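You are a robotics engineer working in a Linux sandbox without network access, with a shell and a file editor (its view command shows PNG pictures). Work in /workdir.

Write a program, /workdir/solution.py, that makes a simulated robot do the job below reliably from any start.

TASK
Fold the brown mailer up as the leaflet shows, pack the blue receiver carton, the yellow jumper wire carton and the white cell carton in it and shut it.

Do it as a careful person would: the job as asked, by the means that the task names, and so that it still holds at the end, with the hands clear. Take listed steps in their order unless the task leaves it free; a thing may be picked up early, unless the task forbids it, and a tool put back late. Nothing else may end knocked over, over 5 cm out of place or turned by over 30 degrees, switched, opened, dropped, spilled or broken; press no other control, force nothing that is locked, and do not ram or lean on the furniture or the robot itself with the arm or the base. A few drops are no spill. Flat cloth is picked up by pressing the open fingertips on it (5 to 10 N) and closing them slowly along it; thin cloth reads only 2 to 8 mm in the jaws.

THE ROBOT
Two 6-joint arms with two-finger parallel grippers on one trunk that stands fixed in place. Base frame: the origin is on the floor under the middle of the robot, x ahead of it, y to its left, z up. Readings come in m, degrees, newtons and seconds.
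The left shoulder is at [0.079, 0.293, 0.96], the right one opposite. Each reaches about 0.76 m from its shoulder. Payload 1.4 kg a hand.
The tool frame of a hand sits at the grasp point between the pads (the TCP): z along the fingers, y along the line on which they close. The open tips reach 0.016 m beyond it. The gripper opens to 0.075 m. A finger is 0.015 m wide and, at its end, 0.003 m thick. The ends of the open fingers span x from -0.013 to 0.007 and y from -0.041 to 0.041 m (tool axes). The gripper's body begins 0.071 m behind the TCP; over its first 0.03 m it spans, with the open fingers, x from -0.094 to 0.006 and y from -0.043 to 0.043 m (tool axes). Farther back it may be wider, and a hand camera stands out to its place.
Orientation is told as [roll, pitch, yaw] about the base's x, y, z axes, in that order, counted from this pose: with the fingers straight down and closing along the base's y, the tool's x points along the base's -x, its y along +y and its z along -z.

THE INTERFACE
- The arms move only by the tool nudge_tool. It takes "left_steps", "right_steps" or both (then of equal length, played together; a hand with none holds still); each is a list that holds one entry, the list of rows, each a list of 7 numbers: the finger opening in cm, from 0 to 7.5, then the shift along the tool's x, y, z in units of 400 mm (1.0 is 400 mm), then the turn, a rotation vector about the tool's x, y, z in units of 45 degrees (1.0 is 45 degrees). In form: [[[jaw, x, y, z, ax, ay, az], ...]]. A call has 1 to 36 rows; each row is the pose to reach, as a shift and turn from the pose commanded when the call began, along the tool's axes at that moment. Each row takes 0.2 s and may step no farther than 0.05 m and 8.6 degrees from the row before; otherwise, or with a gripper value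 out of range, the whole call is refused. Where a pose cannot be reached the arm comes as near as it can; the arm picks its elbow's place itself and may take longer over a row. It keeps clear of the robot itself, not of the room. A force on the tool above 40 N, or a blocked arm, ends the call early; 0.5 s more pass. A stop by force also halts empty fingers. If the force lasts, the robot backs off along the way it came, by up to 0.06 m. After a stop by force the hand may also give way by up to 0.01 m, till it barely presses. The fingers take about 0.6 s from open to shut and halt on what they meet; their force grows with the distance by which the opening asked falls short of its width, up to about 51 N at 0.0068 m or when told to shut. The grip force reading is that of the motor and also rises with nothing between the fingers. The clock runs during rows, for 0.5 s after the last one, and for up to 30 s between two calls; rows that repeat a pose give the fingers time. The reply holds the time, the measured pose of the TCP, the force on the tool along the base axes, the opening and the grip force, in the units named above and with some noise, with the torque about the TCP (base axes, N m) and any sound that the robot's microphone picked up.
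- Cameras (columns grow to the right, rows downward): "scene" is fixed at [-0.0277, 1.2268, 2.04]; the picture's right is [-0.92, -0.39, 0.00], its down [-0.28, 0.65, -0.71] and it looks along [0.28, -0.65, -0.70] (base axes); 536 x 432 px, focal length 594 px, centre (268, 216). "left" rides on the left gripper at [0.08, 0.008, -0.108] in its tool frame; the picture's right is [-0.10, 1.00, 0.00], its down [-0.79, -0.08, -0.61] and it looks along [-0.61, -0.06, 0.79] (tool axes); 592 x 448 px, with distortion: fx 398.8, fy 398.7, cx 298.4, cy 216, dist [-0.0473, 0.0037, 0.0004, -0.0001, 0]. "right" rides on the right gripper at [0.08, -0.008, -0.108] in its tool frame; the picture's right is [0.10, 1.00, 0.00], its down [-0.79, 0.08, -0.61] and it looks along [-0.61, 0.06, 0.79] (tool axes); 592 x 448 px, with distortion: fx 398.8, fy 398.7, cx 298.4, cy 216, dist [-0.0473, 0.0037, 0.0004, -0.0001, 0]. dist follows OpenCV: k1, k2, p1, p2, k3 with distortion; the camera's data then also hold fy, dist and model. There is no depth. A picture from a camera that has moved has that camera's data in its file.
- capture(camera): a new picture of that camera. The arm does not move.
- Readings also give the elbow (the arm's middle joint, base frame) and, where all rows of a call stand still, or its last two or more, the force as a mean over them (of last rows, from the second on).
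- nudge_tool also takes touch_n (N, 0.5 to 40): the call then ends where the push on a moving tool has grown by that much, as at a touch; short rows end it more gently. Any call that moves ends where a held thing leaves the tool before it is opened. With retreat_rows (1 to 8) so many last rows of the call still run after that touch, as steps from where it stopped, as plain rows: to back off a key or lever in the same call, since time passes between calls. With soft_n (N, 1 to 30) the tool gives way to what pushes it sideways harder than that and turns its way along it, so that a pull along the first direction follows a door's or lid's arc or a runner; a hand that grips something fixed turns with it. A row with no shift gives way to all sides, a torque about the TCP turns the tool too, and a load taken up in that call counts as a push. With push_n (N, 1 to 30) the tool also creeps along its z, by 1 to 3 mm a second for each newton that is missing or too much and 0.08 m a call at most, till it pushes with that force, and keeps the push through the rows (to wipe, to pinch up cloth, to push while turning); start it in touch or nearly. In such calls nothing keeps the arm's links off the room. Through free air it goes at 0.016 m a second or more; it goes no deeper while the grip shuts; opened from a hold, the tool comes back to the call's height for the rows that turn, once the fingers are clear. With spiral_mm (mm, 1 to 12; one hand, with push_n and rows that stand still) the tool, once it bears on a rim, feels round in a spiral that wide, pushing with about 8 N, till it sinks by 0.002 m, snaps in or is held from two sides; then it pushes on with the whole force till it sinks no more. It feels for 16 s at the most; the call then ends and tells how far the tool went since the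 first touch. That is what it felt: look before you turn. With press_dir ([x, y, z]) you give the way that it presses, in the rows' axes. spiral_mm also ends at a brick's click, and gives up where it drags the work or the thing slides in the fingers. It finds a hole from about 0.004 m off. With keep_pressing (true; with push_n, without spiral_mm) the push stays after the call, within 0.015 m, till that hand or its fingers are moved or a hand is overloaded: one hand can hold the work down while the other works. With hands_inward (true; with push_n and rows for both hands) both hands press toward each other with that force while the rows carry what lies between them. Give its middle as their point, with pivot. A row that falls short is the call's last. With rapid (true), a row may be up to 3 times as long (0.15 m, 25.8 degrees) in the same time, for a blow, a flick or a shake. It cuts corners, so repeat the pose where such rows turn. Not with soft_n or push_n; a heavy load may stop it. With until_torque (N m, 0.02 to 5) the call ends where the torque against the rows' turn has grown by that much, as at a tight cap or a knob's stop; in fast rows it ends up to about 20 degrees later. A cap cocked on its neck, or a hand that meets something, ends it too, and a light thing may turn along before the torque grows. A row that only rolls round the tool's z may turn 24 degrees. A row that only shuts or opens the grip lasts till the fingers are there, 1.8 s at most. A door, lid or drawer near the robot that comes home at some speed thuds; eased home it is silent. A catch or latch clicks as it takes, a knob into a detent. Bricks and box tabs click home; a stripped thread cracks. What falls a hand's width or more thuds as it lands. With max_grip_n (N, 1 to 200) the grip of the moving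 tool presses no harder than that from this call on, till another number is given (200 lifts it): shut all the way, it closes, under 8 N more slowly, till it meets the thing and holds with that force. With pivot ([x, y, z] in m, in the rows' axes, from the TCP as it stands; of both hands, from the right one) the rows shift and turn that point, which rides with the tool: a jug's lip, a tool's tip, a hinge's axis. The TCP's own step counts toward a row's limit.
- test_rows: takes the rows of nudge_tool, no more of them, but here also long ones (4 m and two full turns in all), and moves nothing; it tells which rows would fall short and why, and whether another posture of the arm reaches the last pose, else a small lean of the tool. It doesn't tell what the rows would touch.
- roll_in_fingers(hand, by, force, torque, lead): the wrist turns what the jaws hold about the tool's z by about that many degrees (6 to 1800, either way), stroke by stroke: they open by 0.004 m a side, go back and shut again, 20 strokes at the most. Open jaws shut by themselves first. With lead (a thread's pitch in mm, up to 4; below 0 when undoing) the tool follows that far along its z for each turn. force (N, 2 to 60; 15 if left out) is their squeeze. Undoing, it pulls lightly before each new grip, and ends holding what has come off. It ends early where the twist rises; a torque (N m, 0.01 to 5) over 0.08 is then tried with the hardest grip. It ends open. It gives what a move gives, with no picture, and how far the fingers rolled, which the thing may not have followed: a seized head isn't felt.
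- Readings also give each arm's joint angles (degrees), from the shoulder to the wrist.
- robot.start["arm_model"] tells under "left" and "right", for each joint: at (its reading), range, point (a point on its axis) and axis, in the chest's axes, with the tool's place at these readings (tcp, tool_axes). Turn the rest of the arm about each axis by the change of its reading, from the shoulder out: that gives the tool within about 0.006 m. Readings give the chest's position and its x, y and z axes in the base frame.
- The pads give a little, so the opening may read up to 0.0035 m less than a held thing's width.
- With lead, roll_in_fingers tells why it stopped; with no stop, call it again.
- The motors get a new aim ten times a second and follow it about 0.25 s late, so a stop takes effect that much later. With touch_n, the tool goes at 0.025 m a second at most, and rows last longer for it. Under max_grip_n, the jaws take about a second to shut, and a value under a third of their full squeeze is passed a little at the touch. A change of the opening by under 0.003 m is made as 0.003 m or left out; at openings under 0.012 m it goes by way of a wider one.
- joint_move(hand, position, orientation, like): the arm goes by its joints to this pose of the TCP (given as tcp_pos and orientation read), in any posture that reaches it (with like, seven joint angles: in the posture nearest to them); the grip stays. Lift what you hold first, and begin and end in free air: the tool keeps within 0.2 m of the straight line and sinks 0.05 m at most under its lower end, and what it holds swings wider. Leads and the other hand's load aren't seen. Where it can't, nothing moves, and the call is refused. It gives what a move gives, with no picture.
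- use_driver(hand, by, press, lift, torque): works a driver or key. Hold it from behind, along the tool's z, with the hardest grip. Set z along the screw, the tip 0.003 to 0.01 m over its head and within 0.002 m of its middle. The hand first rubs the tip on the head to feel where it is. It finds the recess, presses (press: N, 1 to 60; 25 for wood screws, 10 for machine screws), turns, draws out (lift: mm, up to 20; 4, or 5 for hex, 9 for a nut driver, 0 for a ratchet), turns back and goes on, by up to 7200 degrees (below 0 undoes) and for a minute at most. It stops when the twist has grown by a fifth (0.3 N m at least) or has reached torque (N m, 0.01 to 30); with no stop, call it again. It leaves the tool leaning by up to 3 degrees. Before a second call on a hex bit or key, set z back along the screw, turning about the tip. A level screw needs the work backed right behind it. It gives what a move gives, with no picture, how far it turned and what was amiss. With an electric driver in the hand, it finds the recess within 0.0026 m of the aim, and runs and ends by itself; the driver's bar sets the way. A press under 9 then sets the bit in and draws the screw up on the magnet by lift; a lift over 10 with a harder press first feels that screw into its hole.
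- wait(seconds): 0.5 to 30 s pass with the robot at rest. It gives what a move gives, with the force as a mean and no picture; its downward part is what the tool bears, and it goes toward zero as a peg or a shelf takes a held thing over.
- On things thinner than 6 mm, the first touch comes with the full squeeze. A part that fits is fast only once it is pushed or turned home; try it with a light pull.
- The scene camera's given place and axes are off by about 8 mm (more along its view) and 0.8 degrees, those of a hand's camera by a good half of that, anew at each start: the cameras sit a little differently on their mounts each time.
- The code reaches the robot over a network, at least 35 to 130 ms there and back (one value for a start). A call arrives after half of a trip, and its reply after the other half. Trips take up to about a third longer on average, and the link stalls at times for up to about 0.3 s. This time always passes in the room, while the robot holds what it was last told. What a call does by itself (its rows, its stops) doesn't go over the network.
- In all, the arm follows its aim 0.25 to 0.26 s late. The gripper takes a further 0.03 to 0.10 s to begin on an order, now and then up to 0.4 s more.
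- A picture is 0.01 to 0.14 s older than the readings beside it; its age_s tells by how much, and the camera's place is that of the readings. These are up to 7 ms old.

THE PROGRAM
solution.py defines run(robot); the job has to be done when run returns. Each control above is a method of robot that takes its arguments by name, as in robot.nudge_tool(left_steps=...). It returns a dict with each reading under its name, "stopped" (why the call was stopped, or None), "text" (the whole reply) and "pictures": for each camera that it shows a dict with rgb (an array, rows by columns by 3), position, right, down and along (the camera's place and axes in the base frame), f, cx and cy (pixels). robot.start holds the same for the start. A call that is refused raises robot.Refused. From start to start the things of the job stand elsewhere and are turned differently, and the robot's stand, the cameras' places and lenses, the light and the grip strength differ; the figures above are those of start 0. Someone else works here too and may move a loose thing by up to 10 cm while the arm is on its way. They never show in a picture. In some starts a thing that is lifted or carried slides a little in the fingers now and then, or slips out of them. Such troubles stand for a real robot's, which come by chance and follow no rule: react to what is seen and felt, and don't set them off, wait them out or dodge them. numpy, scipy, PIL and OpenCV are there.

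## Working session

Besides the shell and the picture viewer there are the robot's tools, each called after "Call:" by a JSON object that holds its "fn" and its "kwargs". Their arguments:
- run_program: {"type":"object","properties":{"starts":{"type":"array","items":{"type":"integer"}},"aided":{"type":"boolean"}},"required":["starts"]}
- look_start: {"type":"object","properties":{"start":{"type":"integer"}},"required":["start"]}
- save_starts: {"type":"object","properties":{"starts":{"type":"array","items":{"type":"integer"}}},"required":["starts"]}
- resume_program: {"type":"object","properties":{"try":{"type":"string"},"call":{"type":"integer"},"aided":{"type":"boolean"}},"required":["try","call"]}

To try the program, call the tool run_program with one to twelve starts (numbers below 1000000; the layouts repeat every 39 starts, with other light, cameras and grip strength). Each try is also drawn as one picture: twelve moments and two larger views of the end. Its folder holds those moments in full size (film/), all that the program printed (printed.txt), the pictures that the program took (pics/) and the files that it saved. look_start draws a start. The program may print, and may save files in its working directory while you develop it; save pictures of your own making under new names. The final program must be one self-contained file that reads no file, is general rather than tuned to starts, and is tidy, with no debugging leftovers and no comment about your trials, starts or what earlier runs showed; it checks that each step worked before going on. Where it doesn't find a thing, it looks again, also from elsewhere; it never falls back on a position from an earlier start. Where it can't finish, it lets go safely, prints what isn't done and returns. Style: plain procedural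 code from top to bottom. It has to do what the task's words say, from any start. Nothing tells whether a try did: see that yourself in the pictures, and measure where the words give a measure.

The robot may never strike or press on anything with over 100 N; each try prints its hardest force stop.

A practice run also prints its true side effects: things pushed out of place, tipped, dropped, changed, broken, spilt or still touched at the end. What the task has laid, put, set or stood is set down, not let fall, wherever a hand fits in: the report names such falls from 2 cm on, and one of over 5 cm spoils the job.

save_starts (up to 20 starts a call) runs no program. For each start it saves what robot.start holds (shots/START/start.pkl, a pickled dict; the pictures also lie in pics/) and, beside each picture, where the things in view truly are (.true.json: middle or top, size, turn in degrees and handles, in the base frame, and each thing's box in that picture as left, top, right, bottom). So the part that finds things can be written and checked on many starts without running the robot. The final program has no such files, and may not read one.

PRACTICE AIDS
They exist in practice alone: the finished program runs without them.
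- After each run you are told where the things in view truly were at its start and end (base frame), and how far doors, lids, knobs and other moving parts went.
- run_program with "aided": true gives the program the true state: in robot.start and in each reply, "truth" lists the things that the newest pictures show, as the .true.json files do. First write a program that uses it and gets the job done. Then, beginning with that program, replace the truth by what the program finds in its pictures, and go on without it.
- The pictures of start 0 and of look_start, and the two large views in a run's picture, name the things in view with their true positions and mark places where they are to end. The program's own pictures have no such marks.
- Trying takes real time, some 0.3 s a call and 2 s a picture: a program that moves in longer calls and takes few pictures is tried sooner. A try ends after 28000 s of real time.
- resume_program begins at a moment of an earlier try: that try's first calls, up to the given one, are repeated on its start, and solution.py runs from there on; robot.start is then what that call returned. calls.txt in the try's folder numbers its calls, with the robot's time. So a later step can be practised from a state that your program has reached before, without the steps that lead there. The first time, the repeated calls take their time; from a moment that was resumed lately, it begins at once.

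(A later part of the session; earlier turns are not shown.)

```bash
cd /workdir; cat src/f_pack.py; cat src/c_calib.py; cat src/b_xcarton.py
```

```text
# ------------------------------------------------------ moving the cartons

GRIP = tool((-0.001, 0, 0.007), 0, -33)
SHORTFALL = np.array([0.003, 0.003, 0.0])  # by which the soft arm misses a place that it presses on
PACKING_PLACE = np.array([0.42, 0.07])
CORNERS = np.array([(1, 1, 0), (-1, 1, 0), (-1, -1, 0), (1, -1, 0)])


def footprint(name, pose):
    length, width, _ = CARTONS[name]
    return place(pose, CORNERS * (length, width, 0) / 2)[:, :2]


def room_from(polygons, point):
    """How far a point lies outside the nearest of some polygons."""
    return -max([cv2.pointPolygonTest(np.float32(corners), (float(point[0]), float(point[1])), True)
                 for corners in polygons] + [-1.0])


def outline_at(box):
    return place(box, np.c_[OUTLINE, np.zeros(len(OUTLINE))])[:, :2]


def viewing_pose(point):
    """A pose from which the right hand's camera looks down at a point of the table, or None."""
    for pitch in (10, 0, -10, 20, -20, -30):
        for yaw in (0, 30, -30, 60):
            pose = looking_pose("right", np.r_[point, TABLE], 0.3, bearing("right", point) + yaw, pitch)
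            corners = place(pose, hand_corners())
            if (corners[:, 2].min() > TABLE + 0.06 and corners[:, 0].max() < 0.62 + 0.5 * max(0, -point[1])
                    and fits("right", pose) and room_for(pose, 0.075) > 0.02):
                return pose
    return None


def find_cartons(*names):
    """Looks for cartons where they were last, then over the table from place to place."""
    missing, last = list(names), [world["cartons"][name][:2, 3] for name in names if name in world["cartons"]]
    places = [np.array((x, y)) for y in (-0.12, -0.22, 0.0, 0.12, 0.24) for x in (0.33, 0.5, 0.66, 0.23)]
    for point in last + sorted(places, key=lambda point: np.linalg.norm(point - last[0]) if last else 0):
        pose = viewing_pose(point)
        if pose is None:
            continue
        travel_round("right", pose)
        go("right", pose, jaw=0.075, rest=3)
        view = take("right")
        for name in list(missing):
            found = spot_carton(view, name, point, 0.17)
            if found is not None:
                world["cartons"][name] = found
                missing.remove(name)
        if not missing:
            return
    raise Unfinished(f"the {missing[0]} carton isn't found")


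def dragging_pose(point, twist):
    """The shut fingertips at a point, with the wrist leaning so that the elbow stays bent; or None."""
    distance = np.linalg.norm((point - arms["right"]["point"][0])[:2])
    yaw = (bearing("right", point) - twist / 6) * np.clip((distance - 0.3) / 0.2, 0, 1)
    for lean in (0, 5, -5, 10, -10, 15, -15, 30, 45):
        pitch = np.interp(distance, (0.3, 0.5, 0.7), (0, -20, -55)) + lean
        pose = tool(point, yaw, pitch) @ frame(spin(Z, twist))
        lowest = place(pose, np.vstack([GRIPPER_BODY, GRIPPER_CAMERA]))[:, 2].min()
        if pitch < 37 and lowest > TABLE + 0.014 and fits("right", pose) and solve("right", pose)[2] > np.radians(42):
            return pose @ frame(origin=(np.clip(0.06 * pose[2, 0], -0.006, 0.005), 0, 0))
    return None


def drag_path(name, goal):
    """Poses that slide a carton to a place; a far carton is pressed nearer to the arm than at its middle."""
    begin = world["cartons"][name][:3, 3] + CARTONS[name][2] * Z
    step, home = np.r_[goal - begin[:2], 0], unit((arms["right"]["point"][0] - begin) * (1, 1, 0))
    for offset in (-0.006 * unit(step + 1e-9), 0.004 * home, 0.012 * home):
        for twist in (0, -90):
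            path = [dragging_pose(begin + share * step + offset, twist) for share in np.linspace(0, 1, 5)]
            if all(pose is not None for pose in path):
                return path
    raise Unfinished(f"the {name} carton is out of reach")


def lower(pose):
    """Takes the right hand straight down to a pose."""
    go("right", shifted(pose, 0.02 * Z), speed=0.08, rest=1)
    settle("right")
    go("right", pose, speed=0.03, rest=2)


def touch_down(pose, press):
    """Lowers the right hand from just over a pose till it bears on something; tells how much higher that is than the pose."""
    go("right", shifted(pose, 0.012 * Z), speed=0.08, rest=1)
    settle("right")
    rise = 0.0
    for _ in range(3):
        go("right", (shifted(pose, rise * Z), -press * Z), speed=0.01, rest=2)
        rise, before = (true_pose("right") - pose)[2, 3], rise
        if rise > before - 0.002:
            break
    log("touch", round(rise * 1000, 1))
    return rise


def look_closely(name):
    """Corrects a carton's place by a picture from close by; tells whether it is there."""
    found = spot_carton(take("right"), name, world["cartons"][name][:2, 3], 0.025, TABLE + 0.002 * np.arange(-5, 3))
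    if found is not None:
        world["cartons"][name] = flat_frame(*found[:2, 3], heading(found))
    return found is not None


def hovering(pose):
    return shifted(backed_off(pose, 0.02), (0.012 + 0.04 * abs(pose[2, 1])) * Z)


def drag(name, goal):
    """Slides a carton over the table under the shut fingertips and finds it there."""
    path = drag_path(name, goal)
    log("drag", name, path[0][:3, 3], path[-1][:3, 3])
    planned, step = world["cartons"][name], (path[-1] - path[0])[:3, 3]
    travel_round("right", shifted(path[0], 0.07 * Z), 0.0)
    go("right", hovering(path[0]))
    go("right", hovering(path[0]), jaw=0.075, rest=4)
    look_closely(name)
    path = [shifted(pose, (world["cartons"][name] - planned)[:3, 3]) for pose in path]
    go("right", shifted(path[0], 0.03 * Z), jaw=0.0, rest=4)
    rise = touch_down(path[0], 4) * Z
    go("right", *[(shifted(pose, rise), 2 * unit(step + 1e-9) - 4 * Z) for pose in path], speed=0.06, rest=2)
    go("right", (shifted(path[-1], rise), -Z), shifted(path[-1], 0.025 * Z), speed=0.06)
    go("right", shifted(path[-1], 0.07 * Z))
    world["cartons"][name] = shifted(world["cartons"][name], step)
    find_cartons(name)


def passes(begins, ends, points, room):
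    """Whether straight ways keep so much room from points, or at least come no nearer to them."""
    step, offset = ends - begins, points - begins
    share = np.clip((step * offset).sum(-1) / ((step ** 2).sum(-1) + 1e-9), 0, 1)
    nearest = np.linalg.norm(offset - share[..., None] * step, axis=-1)
    return nearest >= np.minimum(room, np.linalg.norm(offset, axis=-1) - 0.002)


def free_places():
    """Where the cartons lie, then the places on the right of the table to which one may be slid."""
    xs = np.arange(max(world["near"] + 0.04, 0.25), min(world["far"] - 0.02, 0.67), 0.02)
    ys = np.arange(world["right"], 0.0, 0.02)
    return np.array([pose[:2, 3] for pose in world["cartons"].values()] + [(x, y) for x in xs for y in ys])


def plan_drags(places, suits, outline):
    """The fewest drags (carton, place), past the others and an outline, after which each carton's place suits it."""
    names = list(world["cartons"])
    suits = np.array([suits[name] for name in names])
    radii = np.array([np.hypot(*CARTONS[name][:2]) / 2 for name in names])
    rim = np.vstack([np.linspace(a, b, 2 + int(np.linalg.norm(b - a) / 0.02)) for a, b in zip(outline, np.roll(outline, 1, 0))])
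    ways = np.array([passes(begin, places[:, None], rim, 0.038).all(1) for begin in places])
    ways[:, :len(names)] = False
    for share in (1.0, 0.8, 0.5):
        series = np.arange(len(names))[None, None]
        for _ in range(5):
            last, longer = series[:, -1], []
            for moved in range(len(names)):
                free = ways[last[:, moved]]
                for other in np.delete(np.arange(len(names)), moved):
                    room, lying = share * (radii[moved] + radii[other]), places[last[:, other], None]
                    free &= passes(places[last[:, moved], None], places, lying, room)
                    free &= np.linalg.norm(places - lying, axis=-1) > room + 0.01
                rows, goals = np.nonzero(free)
                state = last[rows]
                state[:, moved] = goals
                longer.append(np.concatenate([series[rows], state[:, None]], 1))
            series = np.vstack(longer)
            lacks = (~suits[np.arange(len(names)), series[:, -1]]).sum(1)
            if np.any(lacks == 0):
                tracks = places[series[lacks == 0]]
                track = tracks[np.linalg.norm(np.diff(tracks, axis=1), axis=-1).sum((1, 2)).argmin()]
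                return [(name, b) for before, after in zip(track, track[1:])
                        for name, a, b in zip(names, before, after) if np.any(a != b)]
            series = series[np.argsort(lacks + 1.5 * np.random.default_rng(0).random(len(lacks)))[:3000]]
    return []


def clear_cartons():
    """Slides every carton out of the room that the mailer and the hands need for the folding."""
    x, y = world["place"]
    needed = [outline_at(box) for box in turning_path(world["box"], 13)]
    needed.append(np.array([(x - 0.12, y), (x - 0.2, y - 0.1), (x - 0.1, y - 0.22), (x + 0.16, y - 0.22),
                            (x + 0.24, y - 0.1), (x + 0.2, y)]))
    for _ in range(9):
        clear = [min(room_from(needed, corner) for corner in footprint(*item)) > 0.004 for item in world["cartons"].items()]
        if all(clear):
            return
        places = free_places()
        suits = clear + [room_from(needed, point) > 0.046 for point in places[len(clear):]]
        drags = plan_drags(places, dict.fromkeys(world["cartons"], suits), outline_at(world["box"]))
        if not drags:
            break
        drag(*drags[0])
    raise Unfinished("there is no room to fold the mailer")


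def walls_outline():
    return place(world["box"], CORNERS * (0.0925, 0.056, 0))[:, :2]


def grasp_of(name, place_at=None, spare=0.0):
    """The carton's frame, where it lies or at another place, turned to suit the hand's usual grip; or None."""
    lying = world["cartons"][name]
    others = [footprint(*item) for item in world["cartons"].items() if item[0] != name and place_at is None]
    lying = lying if place_at is None else flat_frame(*place_at, heading(lying))
    for half in sorted((0, 180), key=lambda half: abs(wrap(heading(lying) + np.radians(half - 45)))):
        carton = lying @ frame(spin(Z, half))
        poses = [shifted(carton @ GRIP, (-spare, 0, height)) for height in (0, 0.045, 0.09)]
        tips = place(carton, [(0, side * (CARTONS[name][1] / 2 + 0.013), 0) for side in (1, -1)])
        if (min(room_from(others, tip) for tip in tips) > 0.008 + spare
                and all(fits("right", pose, 6 + 400 * spare) and room_for(pose, 0.075) > 0.01 + spare for pose in poses)):
            return carton
    return None


def in_hand():
    return bool(world["carrying"]) and abs(world["reply"]["right_grip_width"] - CARTONS[world["carrying"]][1]) < 0.006


def check_grip():
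    if not in_hand():
        raise Hindered("the carton isn't in the hand")


def pick(name):
    """Takes a carton from the table, unless a close look shows that it lies badly for that."""
    travel_round("right", shifted(grasp_of(name) @ GRIP, 0.09 * Z), 0.075)
    go("right", grasp_of(name) @ shifted(GRIP, (-0.015, 0, 0.035)), rest=2)
    there = look_closely(name)
    if not there or grasp_of(name) is None:
        go("right", shifted(arms["right"]["goal"], 0.05 * Z))
        return there or find_cartons(name)
    pose = grasp_of(name) @ GRIP
    go("right", shifted(pose, 0.035 * Z), shifted(pose, 0.02 * Z), jaw=CARTONS[name][1] + 0.022, rest=1)
    pose = shifted(pose, touch_down(shifted(pose, -0.004 * Z), 2) * Z)
    go("right", pose, speed=0.03, rest=1)
    settle("right")
    world.update(carrying=name, taken_at=pose)
    pinch("right", pose, 20)
    log("picked", name, world["reply"]["right_grip_width"])
    check_grip()
    go("right", shifted(pose, 0.09 * Z), speed=0.12)
    check_grip()


def in_mailer(across, up):
    """The grip of a carton over the mailer's floor; higher up it keeps away from the lid."""
    ahead = np.interp(up, (0.012, 0.07, 0.09), (0.006, -0.008, -0.035))
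    return bench_of() @ frame(origin=(ahead, across, BOARD + up)) @ GRIP


def enter(across):
    travel_round("right", in_mailer(across, 0.09), None if world["carrying"] else 0.0, rest=1)
    go("right", in_mailer(across, 0.075), speed=0.08, rest=1)
    settle("right")


def free_spot(name):
    """Where across the mailer there is most room for a carton, and how much is left beside it there."""
    def room(across):
        return min([max(span.min() - across, across - span.max()) for span in spans] + [1.0])

    spans = [footprint(other, pose)[:, 1] for other, pose in world["packed"].items()]
    half = CARTONS[name][1] / 2
    across = max(np.linspace(0.051 - half, half - 0.051, 65), key=room)
    return across, room(across) - half


def set_down(name):
    """Lowers the carton in the hand on the mailer's floor and lets go of it."""
    across = world.pop("gap", free_spot(name)[0])
    enter(across)
    check_grip()
    if len(world["packed"]) < 2:
        world["floor"] = touch_down(shifted(in_mailer(across, 0), SHORTFALL), 2.5)
    else:
        lower(in_mailer(across, world["floor"] - 0.002))
    mark("down", "right", ("right",))
    world["carrying"] = None
    go("right", in_mailer(across, world["floor"]), jaw=CARTONS[name][1] + 0.004, rest=3)
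    go("right", *[in_mailer(across, up) for up in (0.03, 0.07, 0.09)], speed=0.08)


def spread(name):
    """Opens the fingers between the cartons in the mailer to make room for another."""
    across = world["gap"] = free_spot(name)[0]
    floor = bench_of() @ tool((0.019, across, BOARD + world["floor"] + 0.006), 0, -41)
    enter(across)
    lower(floor)
    for jaw in (*np.linspace(0.012, CARTONS[name][1] + 0.001, 4), 0.025):
        go("right", floor, jaw=jaw, rest=1)
    go("right", shifted(floor, 0.03 * Z), in_mailer(across, 0.07), in_mailer(across, 0.09), speed=0.1)


def move_mailer(x, y):
    if not stands_at(x, y, 0.015, 7):
        bring_mailer(x, y, 0.044)
    if gap(arms["left"]["goal"], park_pose("left"))[0] > 1e-4:
        travel_round("left", park_pose("left"))


def bring_near(name):
    """Slides a carton to where it can be picked up, and others out of its way; tells whether there is a way to do that."""
    places, count = free_places(), len(world["cartons"])
    beside_mailer = (np.arange(len(places)) < count) | (places[:, 1] < PACKING_PLACE[1] - 0.19)
    suits = dict.fromkeys(world["cartons"], beside_mailer)
    suits[name] = [index >= count and beside_mailer[index] and point[0] < 0.52 and grasp_of(name, point, 0.012) is not None
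                   for index, point in enumerate(places)]
    drags = plan_drags(places, suits, walls_outline() + (0, 0.14))
    log("plan", drags)
    for moved, goal in drags:
        path = drag_path(moved, goal)
        if (any(room_for(shifted(pose, up * Z), 0.0) < 0.015 for pose in path for up in (0, 0.07))
                or any(room_from([walls_outline()], pose[:2, 3]) < 0.045 for pose in path)
                or room_for(hovering(path[0]), 0.075) < 0.01):
            move_mailer(*PACKING_PLACE + (0, 0.14))
        drag(moved, goal)
    return bool(drags)


def fetch(names):
    """Picks up the first of some cartons that can be got at, or slides it to where that can be done."""
    for name in names:
        if grasp_of(name, None, 0.004) is not None:
            return pick(name)
        if bring_near(name):
            return None
    raise Unfinished(f"there is no place at which the {names[0]} carton can be picked up")


def look_inside(unsure=None):
    """Finds the mailer and what lies in it from above; a carton that is not seen there is sought on the table."""
    travel_round("right", bench_of() @ tool((-0.033, -0.052, 0.14), 90, 0, -6), 0.075, rest=2)
    if not locate("right", ()):
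        raise Hindered("the mailer isn't where it was")
    view = take("right")
    for name in {*world["packed"], unsure} - {None}:
        for rise, swivel in ((0, 24), (0, 90), (0.01, 90), (0.018, 90)):
            found = spot_carton(view, name, world["box"][:2, 3], 0.075, [TABLE + BOARD + rise], 0.45, swivel)
            if found is not None and room_from([walls_outline()], found[:2, 3]) < -0.012:
                world["packed"][name] = np.linalg.inv(bench_of()) @ found
                world["cartons"].pop(name, None)
                break
    cartons()
    if unsure in world["cartons"]:
        find_cartons(unsure)


def pack():
    """Lays two cartons side by side on the mailer's floor, pushes them apart and lays the third between them."""
    unsure, spreads = None, 2
    for _ in range(24):
        try:
            if not world["carrying"]:
                move_mailer(*PACKING_PLACE)
                look_inside(unsure)
                unsure, left = None, [name for name in CARTONS if name in world["cartons"]]
                if not left:
                    return travel_round("right", park_pose("right"), 0.075)
                if len(left) == 1 and free_spot(left[0])[1] < 0.001 and spreads:
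                    spreads -= 1
                    spread(left[0])
                else:
                    fetch(left)
            if world["carrying"]:
                unsure = world["carrying"]
                set_down(unsure)
        except Hindered:
            log("HINDERED pack", sys.exc_info()[1])
            unsure = None if in_hand() else world["carrying"] or unsure
            world["carrying"] = world["carrying"] if in_hand() else None
            withdraw()
            stand_by("left")
            look("left")
    raise Unfinished("the cartons can't all be laid in the mailer")
# ------------------------------------------------------------- calibration

def park_pose(hand):
    side = SIDE[hand]
    return tool((0.25, -0.36 * side, 0.93), yaw=15 * side)


def looking_pose(hand, target, distance, yaw, pitch, roll=0.0):
    """A pose from which the hand's camera has the target in the clear part of its picture."""
    camera = tool((0, 0, 0), yaw, pitch, roll) @ arms[hand]["mount"]
    sight = camera[:3, :3] @ unit([0, -0.2, 1])
    return tool(target - distance * sight - camera[:3, 3], yaw, pitch, roll)


def hand_corners(jaw=0.075):
    return np.vstack([GRIPPER_BODY, GRIPPER_CAMERA, *finger_corners(jaw)])


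def survey(blank, count):
    """Pictures of the flat blank by each hand in turn, from postures that differ as much as they can."""
    views = []
    for hand in HANDS:
        middle = place(blank, BLANK_MIDDLE)
        target = middle + 0.04 * unit((arms[hand]["point"][0] - middle) * (1, 1, 0))
        poses = [looking_pose(hand, target, distance, bearing(hand, target) + yaw, pitch, roll) for distance in (0.27, 0.34)
                 for yaw in (-60, -30, 0, 30, 60) for pitch in (-25, -5, 15) for roll in (-25, 0, 25)]
        corners = [place(pose, hand_corners()) for pose in poses]
        poses = [pose for pose, points in zip(poses, corners) if points[:, 2].min() > TABLE + 0.06 and points[:, 0].max() < 0.62
                 and (SIDE[hand] * points[:, 1]).max() < 0.22 and fits(hand, pose)]
        postures, used = np.array([solve(hand, pose) for pose in poses]), [view["q"] for view in world["views"] if view["name"] == hand]
        for _ in range(min(count, len(poses))):
            news = np.min([np.linalg.norm(postures - q, axis=1) for q in used or [arms[hand]["q"]]], axis=0)
            used.append(postures[news.argmax()])
            travel(hand, poses[news.argmax()], 0.075, rest=2)
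            view = take(hand)
            if fit_camera(view, search_blank([view], blank)[0]):
                views.append(view)
        travel(hand, park_pose(hand))
    return views


def calibrate(views, blank):
    """Adds pictures of the blank at one place and fits that place, the joints' zero errors, the arms' stands and the
    cameras' mounts. An arm's stand is taken to make up for the zero errors under its shoulder. Tells whether all agrees."""
    def misses(values):
        backs, result = [np.linalg.inv(flat_frame(*row)) for row in values[30:].reshape(-1, 3)], []
        for hand, part in zip(HANDS, values[:30].reshape(2, 15)):
            mount, shift = nudged(camera_mount(hand), part[6:12]), part[12:] - arms[hand]["shift"]
            left_over = place(forward(hand, usual[hand] + part[:6]) - forward(hand, usual[hand]), -TIP) + part[12:]
            result += [part[:6] / (0.013, 0.013, 0.015, 0.035, 0.035, 0.035), part[6:9] / 0.006, part[9:12] / 0.003,
                       left_over / 0.0015, (project(own[hand][0], tip_marks, mount) - tips[hand]).ravel() / 0.5]
            for view in own[hand]:
                error = backs[view["blank"]] @ shifted(forward(hand, view["q"] + part[:6]), shift) @ mount @ view["sees"]
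                result += [(place(error, middle) - middle) / 0.001, turn_of(error[:3, :3]) / 0.006]
        return np.concatenate(result)

    if min(sum(view["name"] == hand for view in views) for hand in HANDS) < 2:
        return False
    views = world["views"] + [dict(view, blank=len(world["blanks"])) for view in views]
    blanks = world["blanks"] + [np.r_[blank[:2, 3], heading(blank)]]
    own = {hand: [view for view in views if view["name"] == hand] for hand in HANDS}
    usual = {hand: solve(hand, tool((0.34, -0.32 * SIDE[hand], 0.81))) for hand in HANDS}
    tips = {hand: fingertip_pixels(own[hand]) for hand in HANDS}
    tip_marks = np.array([(0.0047, side * (0.0375 + 0.0012), 0) for side in (-1, 1)])
    middle = np.array([0, 0.03, BOARD])
    fit = least_squares(misses, np.r_[np.zeros(30), np.ravel(blanks)], loss="soft_l1", f_scale=2.0, x_scale=0.01)
    log("calibrated", len(views), np.sqrt(np.mean(fit.fun ** 2)), np.abs(fit.fun).max(), fit.x[-3:])
    if np.abs(fit.fun).max() > 9:
        return False
    for hand, part in zip(HANDS, fit.x[:30].reshape(2, 15)):
        arm = arms[hand]
        log(hand, np.degrees(part[:6]), np.degrees(part[6:9]), part[9:] * 1000)
        arm.update(q=arm["q"] - arm["offset"] + part[:6], sent=shifted(arm["sent"], part[12:] - arm["shift"]))
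        arm.update(offset=part[:6], mount=nudged(camera_mount(hand), part[6:12]), shift=part[12:], calibrated=True)
        arm["goal"] = forward(hand, arm["q"])
    world.update(box=flat_frame(*fit.x[-3:]), views=views, blanks=blanks)
    scene = take("scene")
    if fit_camera(scene, search_blank([scene], world["box"])[0], (5, 3, 2)):
        world["scene"] = world["box"] @ np.linalg.inv(scene["sees"])
    found_box()
    return True


def find_mailer():
    """Finds the flat blank and calibrates both arms and all cameras on it."""
    for hand in HANDS:
        synchronise(hand)
    for ahead in (None, 0.4, 0.52, 0.32):
        move({hand: [park_pose(hand)] for hand in HANDS}, 0.2, 0.075, 2)
        views = [take(name) for name in ("scene", *HANDS)]
        for hand in HANDS if ahead else ():
            target = np.array([ahead, 0.1 - 0.06 * SIDE[hand], TABLE])
            travel(hand, looking_pose(hand, target, 0.36, bearing(hand, target), -5), rest=2)
            views.append(take(hand))
            travel(hand, park_pose(hand))
        blank, score = search_blank(views)
        log("search", score)
        if score > 0.25 and calibrate(survey(blank, 5), blank):
            return
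    raise Unfinished("the flat mailer isn't found")


def calibrate_again():
    for hand in HANDS:
        travel(hand, park_pose(hand))
    return calibrate(survey(world["box"], 4), world["box"])
# ----------------------------------------------------- finding the cartons
# A carton's frame stands on the table under its middle, with x along its length.

CARTONS = {"blue": (0.062, 0.042, 0.017), "yellow": (0.070, 0.038, 0.016), "white": (0.050, 0.036, 0.018)}


def carton_planes(view, name):
    """An image that steps up by 1 or more into a carton of this colour, and one that is 1 on what such a top shows."""
    red, green, blue = log_colours(view, 0.8)
    if name == "white":
        grey, tint = (red + green + blue) / 3, np.abs(cv2.blur(red - blue, (3, 3)))
        printed = cv2.blur(np.float32(cv2.morphologyEx(grey, cv2.MORPH_BLACKHAT, np.ones((9, 9))) > 0.15), (7, 7))
        return (grey - 2 * np.maximum(tint - 0.2, 0)) / 0.1, np.where(tint < 0.45, np.clip(printed * 10, 0.25, 2), -2.0)
    colour = blue - red if name == "blue" else np.minimum(red, green) - blue
    return colour / 0.3, np.where(colour > 0.7, 2.0, 0.0)


def match_carton(view, name, floor, middle, reach, cell, angles):
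    """The best place for a carton on a floor round about a point, and the share of its outline that the picture shows."""
    length, width, height = CARTONS[name]
    half, count = np.round(np.array([width, length]) / 2 / cell).astype(int), round(reach / cell)
    near, far = max(1, round(0.0015 / cell)), round(0.004 / cell)
    margin = half.max() + far
    steps = cell * np.arange(-count - margin, count + margin + 1)
    plane, marks = carton_planes(view, name)
    best = (0.0, None)
    for angle in angles:
        pose = flat_frame(*middle, angle, floor)
        eye = place(np.linalg.inv(pose), view["pose"][:3, 3])
        top, foot = (top_view(view, plane, steps, steps, z, pose) for z in (height, height * (name == "white")))
        score = 0
        for axis in (0, 1):
            for side in (1, -1):
                def falls(image):
                    fall = np.roll(image, side * near, axis) - np.maximum(*(np.roll(image, -side * k, axis) for k in (near, far)))
                    return np.nan_to_num(fall / (0.5 + np.abs(fall)))

                facing = np.expand_dims(side * (eye[1 - axis] - steps) > 0, 1 - axis)
                strip = (2 * half[1] + 1, 1) if axis == 0 else (1, 2 * half[0] + 1)
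                score = score + np.roll(cv2.blur(np.where(facing, falls(foot), falls(top)), strip), -side * half[axis], axis) / 4
        inside = cv2.blur(np.nan_to_num(top_view(view, marks, steps, steps, height, pose)), tuple(2 * half[::-1] - 1))
        score = (score * np.clip(inside / 0.4, 0, 1))[margin:-margin, margin:-margin]
        _, value, _, (i, j) = cv2.minMaxLoc(score)
        if value > best[0]:
            best = value, pose @ frame(origin=(steps[margin + i], steps[margin + j], 0))
    return best


def spot_carton(view, name, middle, reach, floors=(TABLE,), least=0.55, swivel=90):
    """A carton's pose from a picture, turned by at most swivel, on whichever of some floors its size fits best; or None."""
    def closer(floor):
        eye = view["pose"][:3, 3]
        spot = eye + (rough[:3, 3] - eye) * (floor - eye[2]) / (rough[2, 3] - eye[2])
        return match_carton(view, name, floor, spot[:2], 0.005, 0.0005, heading(rough) + np.radians(np.arange(-5, 6)))

    score, rough = match_carton(view, name, np.median(floors), middle, reach, 0.002, np.radians(np.arange(-swivel, swivel, 6)))
    if score < 0.6 * least:
        return None
    score, pose = max(map(closer, floors), key=lambda match: match[0])
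    log("  carton", name, round(score, 2))
    return pose if score > least else None
```

```bash
cd /workdir; cat src/d_fold.py; cat src/g_lid.py
```

```text
# ----------------------------------------------------------------- folding
# A bench frame stands on the table under the mailer with x ahead. Points on it are told as
# (ahead, outward, up), outward being the side of the hand concerned.

OTHER = {"left": "right", "right": "left"}
SIGN = {"left": "-", "right": "+"}


def bench_of(box=None):
    box = world["box"] if box is None else box
    quarters = np.round(heading(box) / (np.pi / 2))
    return box @ frame(turn(-Z * quarters * np.pi / 2))


def mirror(hand):
    return np.diag([1.0, -SIDE[hand], 1.0])


def hand_at(hand, bench, point, lean=0.0, pitch=0.0, yaw=0.0, touch=(0, 0, 0)):
    """The pose that puts a point of the hand at a point of the bench, the wrist leaning outward."""
    axes = spin(X, -lean) @ spin(Z, yaw) @ spin(Y, pitch) @ DOWN
    flip = mirror(hand)
    return bench @ frame(flip @ axes @ flip, flip @ (np.asarray(point, float) - axes @ touch))


def push(hand, bench, inward=0.0, down=0.0):
    return bench[:3, :3] @ mirror(hand) @ (0, -inward, -down)


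def backed_off(pose, distance):
    return pose @ frame(origin=(0, 0, -distance))


def room_for(pose, jaw):
    """How far the hand's hull in this pose stays from the mailer."""
    corners = hand_corners(jaw)
    points = place(pose, (corners[:, None] * 2 + corners).reshape(-1, 3) / 3)
    poses, rooms = panel_poses(world["box"], world["angles"]), []
    for name, (_, _, _, outline) in PANELS.items():
        local = place(np.linalg.inv(poses[name]), points)
        rooms.append(np.linalg.norm(local - np.clip(local, (*outline.min(0), 0), (*outline.max(0), BOARD)), axis=1).min())
    return min(rooms)


def travel_round(hand, pose, jaw=None, rest=0):
    """Takes a hand to a pose, by a detour where the mailer stands in its way."""
    @lru_cache(None)
    def leg(first, last):
        q = arms[hand]["q"] if first is None else solve(hand, stops[first], 0.5)
        path = joint_path(hand, q, pose if last is None else stops[last])
        return min(room_for(step, opening) for step in path), path

    begin, opening = arms[hand]["goal"], arms[hand]["jaw"] if jaw is None else jaw
    x, y = world["box"][:2, 3]
    side = np.clip(y - SIDE[hand] * 0.23, -0.2, 0.4)
    stops = [tool((x + ahead, side, TABLE + 0.13), 10 * SIDE[hand], pitch) for ahead, pitch in ((-0.07, -15), (0.13, -30))]
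    stops += [frame(end[:3, :3], (end[0, 3] - back, across, max(end[2, 3], TABLE + height))) for end in (begin, pose)
              for back, across, height in ((0.035, side, 0.11), (0.035, end[1, 3], 0.11), (0, end[1, 3], 0.27))]
    stops = [stop for stop in stops if fits(hand, stop, 1)]
    enough, ways = min(0.025, room_for(pose, 0.075) - 0.004, room_for(begin, opening) - 0.004), []
    for order in (order for count in range(3) for order in permutations(range(len(stops)), count)):
        rooms, paths = zip(*map(leg, (None, *order), (*order, None)))
        ways.append((min(rooms), sum(paths, [])))
        if min(rooms) > enough:
            break
    log("TIGHT way", hand, len(ways), round(max(way[0] for way in ways), 3)) if max(way[0] for way in ways) < 0.012 else 0
    follow(hand, max(ways, key=lambda way: way[0])[1], 0.22, jaw, rest)


def stand_by(*hands):
    """Takes hands to their sides of the mailer, from where their cameras see it."""
    for hand in hands:
        pose = hand_at(hand, flat_frame(*world["place"], 0), (-0.08, 0.2, 0.19), 12, -17, -45)
        if gap(arms[hand]["goal"], pose)[0] > 1e-4:
            travel_round(hand, pose, None if hand == "right" and world["carrying"] else 0.075, rest=2)


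def withdraw():
    """Takes both hands off the work, the way their fingers point."""
    for hand in HANDS:
        synchronise(hand)
        pose, width = arms[hand]["goal"], world["reply"][hand + "_grip_width"]
        if pose[2, 3] < TABLE + 0.17 or room_for(pose, width) < 0.03:
            with suppress(Hindered):
                if not (hand == "right" and world["carrying"]):
                    go(hand, pose, jaw=min(0.075, width + 0.025 * (width > 0.001)), rest=2)
                go(hand, backed_off(shifted(pose, 0.01 * Z), 0.07), speed=0.08)
    world["holder"] = None


def recover():
    """Takes both hands off the work and back to their sides."""
    for _ in range(3):
        with suppress(Hindered):
            withdraw()
            return stand_by(*HANDS)
    raise Unfinished("the hands can't get clear of the work")


def look(hand, *panels):
    """Finds the mailer anew, and the angles of these panels; where a hand doesn't see it, the other one looks."""
    if locate(hand, panels):
        return
    free_front()
    for looker in (OTHER[hand], hand):
        travel_round(OTHER[looker], park_pose(OTHER[looker]))
        stand_by(looker)
        if locate(looker, panels):
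            return stand_by(*HANDS)
    raise Unfinished("the mailer is lost from sight")


def angle_of(panel):
    return world["angles"].get(panel, 0.0)


def work(hand, step, panels, least=0, done=None):
    """Does a step and looks at the panels that it moves, until the first of them is folded far enough."""
    for _ in range(4):
        try:
            step(hand)
            stand_by(hand)
        except Hindered:
            log("HINDERED", step.__name__, sys.exc_info()[1])
            recover()
        look(hand, *panels)
        if done() if done else angle_of(panels[0]) >= least:
            return
        log("AGAIN", step.__name__)
    raise Unfinished(f"the mailer's panel '{panels[0]}' doesn't stay folded")


def on_arc(hinge, radius, angle, ahead=0.0, proud=0.004):
    """A point just outside a panel that turns up about a crease which runs ahead."""
    cos, sin = np.cos(np.radians(angle)), np.sin(np.radians(angle))
    return ahead, hinge + radius * cos + proud * sin, BOARD / 2 + radius * sin - proud * cos


def hold_down(hand, bench, point, lean, pitch, high=0.08):
    """Presses the shut fingers on the card and leaves them there."""
    def at(height):
        return hand_at(hand, bench, (*point, height), lean, pitch)

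    travel(hand, at(high), 0.0, rest=2)
    go(hand, at(0.015), rest=1)
    go(hand, at(0.005), (at(0.004), -16 * Z), speed=0.04, rest=2)


def let_go(hand, high=0.08):
    pose = arms[hand]["goal"]
    go(hand, pose, shifted(pose, 0.02 * Z), speed=0.05)
    go(hand, shifted(pose, high * Z))


def get_under_tuck(hand, bench):
    """Lifts the tuck's cut edge by friction, then tips the outer finger under it."""
    def at(out, up, lean=4.6, pitch=0.0, yaw=-8.0):
        return hand_at(hand, bench, (0, 0.2815 + out, up), lean, pitch, yaw, (-0.005, 0.0375, 0))

    travel(hand, at(0.010, 0.06), 0.075, rest=2)
    go(hand, at(0.010, 0.01), rest=2)
    settle(hand)
    go(hand, at(0.008, 0.001), (at(0.006, 0), push(hand, bench, 0, 4)), speed=0.03, rest=1)
    force = push(hand, bench, 5.5, 0)
    go(hand, (at(0, 0), push(hand, bench, 4, 4)), (at(0, 0), push(hand, bench, 7, 4)), (at(0, 0), force), speed=0.03, rest=1)
    go(hand, (at(-0.001, 0.018), force), speed=0.03, rest=1)
    go(hand, (at(-0.001, 0.018, pitch=-30), force), (at(-0.001, 0.018, 20, -30, 0), force),
       (at(-0.001, 0.018, 40, -30, 0), 0.7 * force), at(-0.014, 0.016, 50, -15, 0), speed=0.03, rest=1)


def across(hand, bench, angle):
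    """The way in which a panel with a crease that runs ahead is pushed at this angle."""
    return push(hand, bench, np.sin(np.radians(angle)), -np.cos(np.radians(angle)))


def swing(hand, stages, force=2.0, limit=9.0):
    """Follows a panel through stages (pose, way to push, opening), with as much force as it takes to keep up."""
    for pose, along, jaw in stages:
        for _ in range(4):
            go(hand, (pose, force * along), speed=0.06, jaw=jaw, rest=1)
            lag = (pose - true_pose(hand))[:3, 3] @ along
            trace(hand, force, lag)
            levers = jacobian_at(hand, arms[hand]["q"])[:3].T @ along
            before, force = force, np.clip(force + 0.7 * lag / np.sum(levers ** 2 / STIFFNESS), 0, limit)
            if lag < 0.007 or before == limit:
                break
    return force


# ----------------------------------------------------- front and back walls
# The blank is first turned until its lid points to the left.

PRESS_SPOTS = np.array([(x * side, y, 0) for side in (1, -1)
                        for x, y in ((0.11, -0.083), (0.125, 0), (0.11, 0.083), (0.105, 0.175), (0.19, 0))])
BLANK_MIDDLE = np.array([0.0, 0.05, 0.0])


def turning_path(blank, count=25):
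    """Poses that turn the blank about its own middle while they take it to the work place."""
    angle = heading(blank) - 2 * np.pi * (heading(blank) > np.radians(150))
    begin, end = place(blank, BLANK_MIDDLE)[:2], world["place"] + BLANK_MIDDLE[:2]
    return [flat_frame(*(begin + share * (end - begin)), angle * (1 - share)) @ frame(origin=-BLANK_MIDDLE)
            for share in np.linspace(0, 1, count)]


def pressing_pose(hand, blank, spot, height):
    point = place(blank, spot)
    pitch = np.interp(point[0], (0.28, 0.34, 0.5, 0.6), (5, -12, -15, -35))
    return hand_at(hand, flat_frame(*point[:2], 0), (0, 0, height), 20, pitch)


def stroke(path, press=9.0):
    """Slides the flat blank along a path under the shut fingers of both hands."""
    stages = path[0], path[len(path) // 2], path[-1]
    points = np.array([place(blank, PRESS_SPOTS) for blank in stages])
    usable = {hand: [i for i, spot in enumerate(PRESS_SPOTS) if points[:, i, 0].min() > world["near"] + 0.02
                     and all(fits(hand, pressing_pose(hand, blank, spot, height)) for blank in stages for height in (0.003, 0.07))]
              for hand in HANDS}
    pairs = [(np.clip(points[:, i, 1] - points[:, j, 1], 0, 0.24).min() - 0.3 * np.abs(points[:, (i, j), 0] - 0.42).max(), i, j)
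             for i in usable["left"] for j in usable["right"] if (points[:, i, 1] - points[:, j, 1]).min() > 0.14]
    if not pairs:
        return False
    spots = dict(zip(HANDS, PRESS_SPOTS[list(max(pairs)[1:])]))
    log("stroke", spots)

    def at(hand, blank, height=0.003):
        return pressing_pose(hand, blank, spots[hand], height)

    def drag(hand, a, b):
        step = (at(hand, b) - at(hand, a))[:3, 3]
        return at(hand, b), press * (0.6 * step / (np.linalg.norm(step) + 1e-4) - Z)

    for hand in HANDS:
        travel(hand, at(hand, path[0], 0.07), 0.0)
    move({hand: [at(hand, path[0], 0.015)] for hand in HANDS}, rest=1)
    move({hand: [at(hand, path[0], 0.004), (at(hand, path[0]), -press * Z)] for hand in HANDS}, 0.04, rest=2)
    move({hand: [drag(hand, a, b) for a, b in zip(path, path[1:])] for hand in HANDS}, 0.3, rest=2)
    move({hand: [(at(hand, path[-1]), -2 * Z), at(hand, path[-1], 0.02), at(hand, path[-1], 0.07)] for hand in HANDS}, 0.08)
    world["box"] = path[-1]
    return True


def turn_blank():
    """One stroke toward the work place, as long a one as the hands can make."""
    first = turning_path(world["box"])
    turns = max(1, np.ceil(abs(wrap(heading(first[1]) - heading(first[0]))) * 24 / np.radians(48)))
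    for count in (turns, turns + 1, 2 * turns + 1):
        if stroke(turning_path(world["box"], int(16 * count + 1))[:17]):
            break
    else:
        raise Unfinished("the hands can't slide the mailer to the work place")
    stand_by(*HANDS)
    look("right")


def blank_in_place():
    return np.linalg.norm(world["box"][:2, 3] - world["place"]) < 0.018 and abs(heading(world["box"])) < np.radians(9)


def wall_stage(hand, bench, angle, ahead, leans):
    """The shut fingers on the outside of the front or back wall."""
    pose = hand_at(hand, bench, on_arc(0.054, 0.05, angle, ahead), np.clip(115 - angle, *leans), -10)
    return pose, across(hand, bench, angle), 0.0


def place_blank():
    """Makes room for the folding and brings the flat blank to the work place."""
    for _ in range(9):
        if blank_in_place():
            return
        try:
            clear_cartons()
            turn_blank()
        except Hindered:
            log("HINDERED place", sys.exc_info()[1])
            recover()
            look("right")
    raise Unfinished("the blank can't be slid to the work place")


def raise_back_wall(hand):
    """Swings lid and back wall up by the tuck's edge, then folds the wall well past upright and holds it there."""
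    def edge(angle, out=0.0):
        return hand_at(hand, bench, on_arc(0.054, 0.213 + out, angle, 0, 0.0015), 48, -15, 0, (0, 0.0375, 0))

    def stage(angle):
        return wall_stage(hand, bench, angle, 0, (25, 65))

    if angle_of("back") < 6:
        place_blank()
    bench, begin = bench_of(), max(5.0, angle_of("back") - 6)
    hold_down("right", bench, (0, 0.035), 52, -10)
    if angle_of("back") < 6:
        get_under_tuck(hand, bench)
    else:
        travel(hand, edge(begin, 0.05))
    go(hand, *[edge(angle) for angle in np.linspace(begin, 115, 12)], speed=0.1, rest=3)
    mark("raised", hand)
    go(hand, *[edge(angle) for angle in np.linspace(115, 44, 6)], edge(44, 0.04), speed=0.1)
    go(hand, hand_at(hand, bench, (0, 0.26, 0.09), 55, -12), jaw=0.0, rest=3)
    go(hand, backed_off(stage(42)[0], 0.1), stage(42)[0], speed=0.1)
    swing(hand, [stage(angle) for angle in (55, 70, 85, 100, 112, 124, 134, 142, 148, 152)], 1, 9)
    mark("over", hand)
    for _ in range(4):
        world["robot"].wait(seconds=30)
    go(hand, *[stage(angle)[0] for angle in np.linspace(135, 66, 8)], backed_off(stage(66)[0], 0.08), speed=0.08)
    world["angles"]["back"] = 80.0
    let_go("right", 0.05)
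    go(hand, hand_at(hand, bench, (-0.02, 0.22, 0.12), 30, -10))
    stand_by("right")


def raise_front_wall(hand):
    """Tips the blank by its lid to get the fingers under the front wall, and folds that like the back wall."""
    def lid(angle, radius=0.195):
        return hand_at("left", bench, on_arc(0.054, radius, angle, 0, -0.004), 0, -10)

    def stage(angle):
        return wall_stage(hand, bench, angle, 0.04, (55, 62))

    def low(out, up):
        return hand_at(hand, bench, (0.04, out, up), 62, -10)

    bench = bench_of()
    travel(hand, low(0.15, 0.06), 0.0)
    travel_round("left", hand_at("left", bench, (0, 0.17, 0.27), 10, -20), 0.0)
    go("left", lid(96, 0.26), lid(96))
    go("left", *[lid(angle) for angle in np.linspace(96, 52, 10)], speed=0.08, rest=2)
    mark("tipped", "left")
    go(hand, low(0.13, 0.012), low(0.102, 0.005), rest=1)
    settle(hand)
    go("left", *[lid(angle) for angle in np.linspace(52, 100, 10)], speed=0.08, rest=2)
    hold_down("left", bench, (-0.025, 0.012), 2, -26)
    swing(hand, [stage(angle) for angle in np.arange(15, 146, 10)], 4)
    mark("over", hand)
    world["robot"].wait(seconds=25)
    go(hand, *[stage(angle)[0] for angle in np.linspace(140, 66, 8)], backed_off(stage(66)[0], 0.05), speed=0.06)
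    world["angles"]["front"] = 83.0
    stand_by(hand)
    let_go("left", 0.11)
# ----------------------------------------------------------------- the lid
# Angles of the lid and the tuck are counted from upright, toward the robot.

LID_CREASE = np.array([0.055, 0.0, 0.0647])


def leaning(angle):
    """The directions along a panel and out of its outer face."""
    axes = spin(Y, -angle)
    return axes[:, 2], axes[:, 0]


def hold_side(hand):
    """Presses the shut fingers on the top of a side wall, clear of the lid's way."""
    def at(up):
        return hand_at(hand, bench, (-0.035, 0.0885, up), 28, -15)

    bench = bench_of()
    travel(hand, backed_off(at(0.08), 0.06), 0.0)
    go(hand, at(0.076), rest=1)
    settle(hand)
    go(hand, at(0.067), (at(0.066), -16 * Z), speed=0.03, rest=2)


def leave(hand, distance=0.07):
    pose = arms[hand]["goal"]
    go(hand, pose, backed_off(shifted(pose, 0.01 * Z), 0.01), speed=0.05)
    go(hand, backed_off(shifted(pose, 0.01 * Z), distance))
    stand_by(hand)


def tuck_grip(bench, angle, out=0.048):
    corner = LID_CREASE + 0.1048 * leaning(-1)[0]
    return bench @ frame(spin(Y, -angle), corner) @ hand_at("right", np.eye(4), (0, out, 0.028), 0, -85, -90)


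def crease_tuck(hand):
    """Takes the tuck by its right end and turns it down about its crease."""
    if not stands_at(*HOLDS[hand][1][:2], 0.02, 8):
        held_for(hand)
    free_front()
    look("left")
    hold_side("left")
    stand_by(hand)
    look(hand)
    bench, begin = bench_of(), angle_of("tuck")
    travel(hand, tuck_grip(bench, begin, 0.15), 0.04)
    go(hand, tuck_grip(bench, begin), speed=0.1, rest=1)
    settle(hand)
    pinch(hand, tuck_grip(bench, begin))
    log("tuck pinched", world["reply"][hand + "_grip_width"])
    twist = np.r_[0, 0, 0, -0.2 * bench[:3, 1]]
    go(hand, *[(tuck_grip(bench, angle), twist) for angle in np.linspace(begin, 95, 13)[1:]], rest=1)
    mark("tuck", hand)
    go(hand, *[tuck_grip(bench, angle) for angle in np.linspace(95, 55, 6)])
    go(hand, tuck_grip(bench, 55), jaw=0.03, rest=2)
    go(hand, tuck_grip(bench, 55, 0.17))
    world["angles"]["tuck"] = 48.0
    stand_by(hand)
    leave("left")


def fold_wing(hand):
    def stage(angle):
        pose, way, jaw = flap_stage(hand, bench, 0.0793, 1, angle, 0.043, 0.12, 52,
                                    np.interp(angle, (0, 50, 130, 160), (-13, -20, -40, -50)))
        return shifted(pose, 0.002 * bench[:3, 0]), way, jaw

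    bench = held_for(hand)
    beside(hand)
    fold_flap(hand, stage, [backed_off(stage(-35)[0], 0.07), stage(-35)[0]], 159 if angle_of("wing" + SIGN[hand]) < 60 else 168)
    world["angles"]["wing" + SIGN[hand]] = 93.0


def across_lid(bench, point, roll):
    """The left hand with its jaws along the line ahead and its wrist rolled toward the robot."""
    return bench @ frame(spin(Y, -roll), point) @ tool((0, 0, 0), -90, -25) @ frame(origin=(-0.005, 0, 0))


def on_corner(bench, lid, tuck, radius=0.04):
    """The near fingertip on the tuck, the far one on the lid; the pose, the force it takes and the opening."""
    near = LID_CREASE + 0.1048 * leaning(lid)[0] + np.array([radius, 0.0015]) @ leaning(lid + tuck)
    roll = np.interp(lid, (0, 35, 60), (8, 10, 32))
    jaw = (0.002 + radius * np.sin(np.radians(tuck))) / np.cos(np.radians(lid - roll))
    jaw += np.interp(tuck, (75, 100), (0.012, 0))
    pose = across_lid(bench, near + spin(Y, -roll) @ X * jaw / 2, roll)
    force = -np.interp(tuck, (50, 100), (0.5, 4.3)) * leaning(lid + tuck)[1] - np.interp(lid, (25, 45), (0, 2.4)) * leaning(lid)[1]
    return pose, bench[:3, :3] @ force, jaw


def on_lid(bench, lid, jaw, roll, radius=0.07):
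    """The far fingertip on the lid."""
    far = LID_CREASE + np.array([radius, 0.0015]) @ leaning(lid)
    return across_lid(bench, far - spin(Y, -roll) @ X * jaw / 2, roll), -3.5 * bench[:3, :3] @ leaning(lid)[1], jaw


def steer(hand, stages, extra, plane, limit):
    """Follows stages (pose, force, opening), adding the force within a plane that keeps the tips on their way."""
    for pose, force, jaw in stages:
        go(hand, (pose, force + extra), speed=0.06, jaw=jaw, rest=1)
        lag = (pose - true_pose(hand))[:3, 3]
        levers = jacobian_at(hand, arms[hand]["q"])[:3]
        extra = extra + 0.4 * np.linalg.solve(levers / STIFFNESS @ levers.T + 0.002 * np.eye(3), lag)
        extra -= plane * (extra @ plane)
        extra *= min(1, limit / np.linalg.norm(extra))
    return extra


def tuck_in(hand, bench):
    """Brings the lid down with one finger while the other bends the tuck in behind the front wall."""
    first = on_corner(bench, 0, 45)[0]
    travel(hand, shifted(first, 0.04 * Z + 0.08 * bench[:3, 1]), 0.045)
    go(hand, shifted(first, 0.04 * Z), shifted(first, 0.01 * Z), rest=1)
    settle(hand)
    extra = np.zeros(3)
    for part in (((3, 55), (8, 65), (14, 75), (20, 85), (26, 94), (32, 102), (38, 108)), ((44, 112), (50, 113), (55, 113)),
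                 ((59, 113),), ((63, 112),)):
        extra = steer(hand, [on_corner(bench, lid, tuck) for lid, tuck in part], extra, bench[:3, 1], 2.5)
        mark("l%d" % part[-1][0], hand)
    steer(hand, [on_lid(bench, *stage) for stage in ((66, 0.05, 32), (70, 0.056, 25), (74, 0.06, 15), (79, 0.06, 8),
                                                     (85, 0.06, 0), (90, 0.06, 0))], np.zeros(3), bench[:3, 1], 8)


def shut_lid(hand):
    """Closes the lid and presses it home; one that is nearly shut is only pressed, and harder."""
    hold_side("right")
    stand_by(hand)
    look(hand)
    bench, force = bench_of(), 13
    shut = on_lid(bench, 90, 0.06, 0)[0]
    if angle_of("lid") < 65:
        tuck_in(hand, bench)
    else:
        travel(hand, shifted(shut, 0.07 * Z), 0.06)
        go(hand, shifted(shut, 0.03 * Z), shifted(shut, 0.005 * Z), speed=0.05)
        force = 20
    go(hand, (shut, -force * Z), rest=2)
    mark("pressed", hand)
    world["robot"].wait(seconds=30)
    let_go(hand)
    world["angles"].update(lid=90.0, tuck=90.0)
    stand_by(hand)
    leave("right")
```

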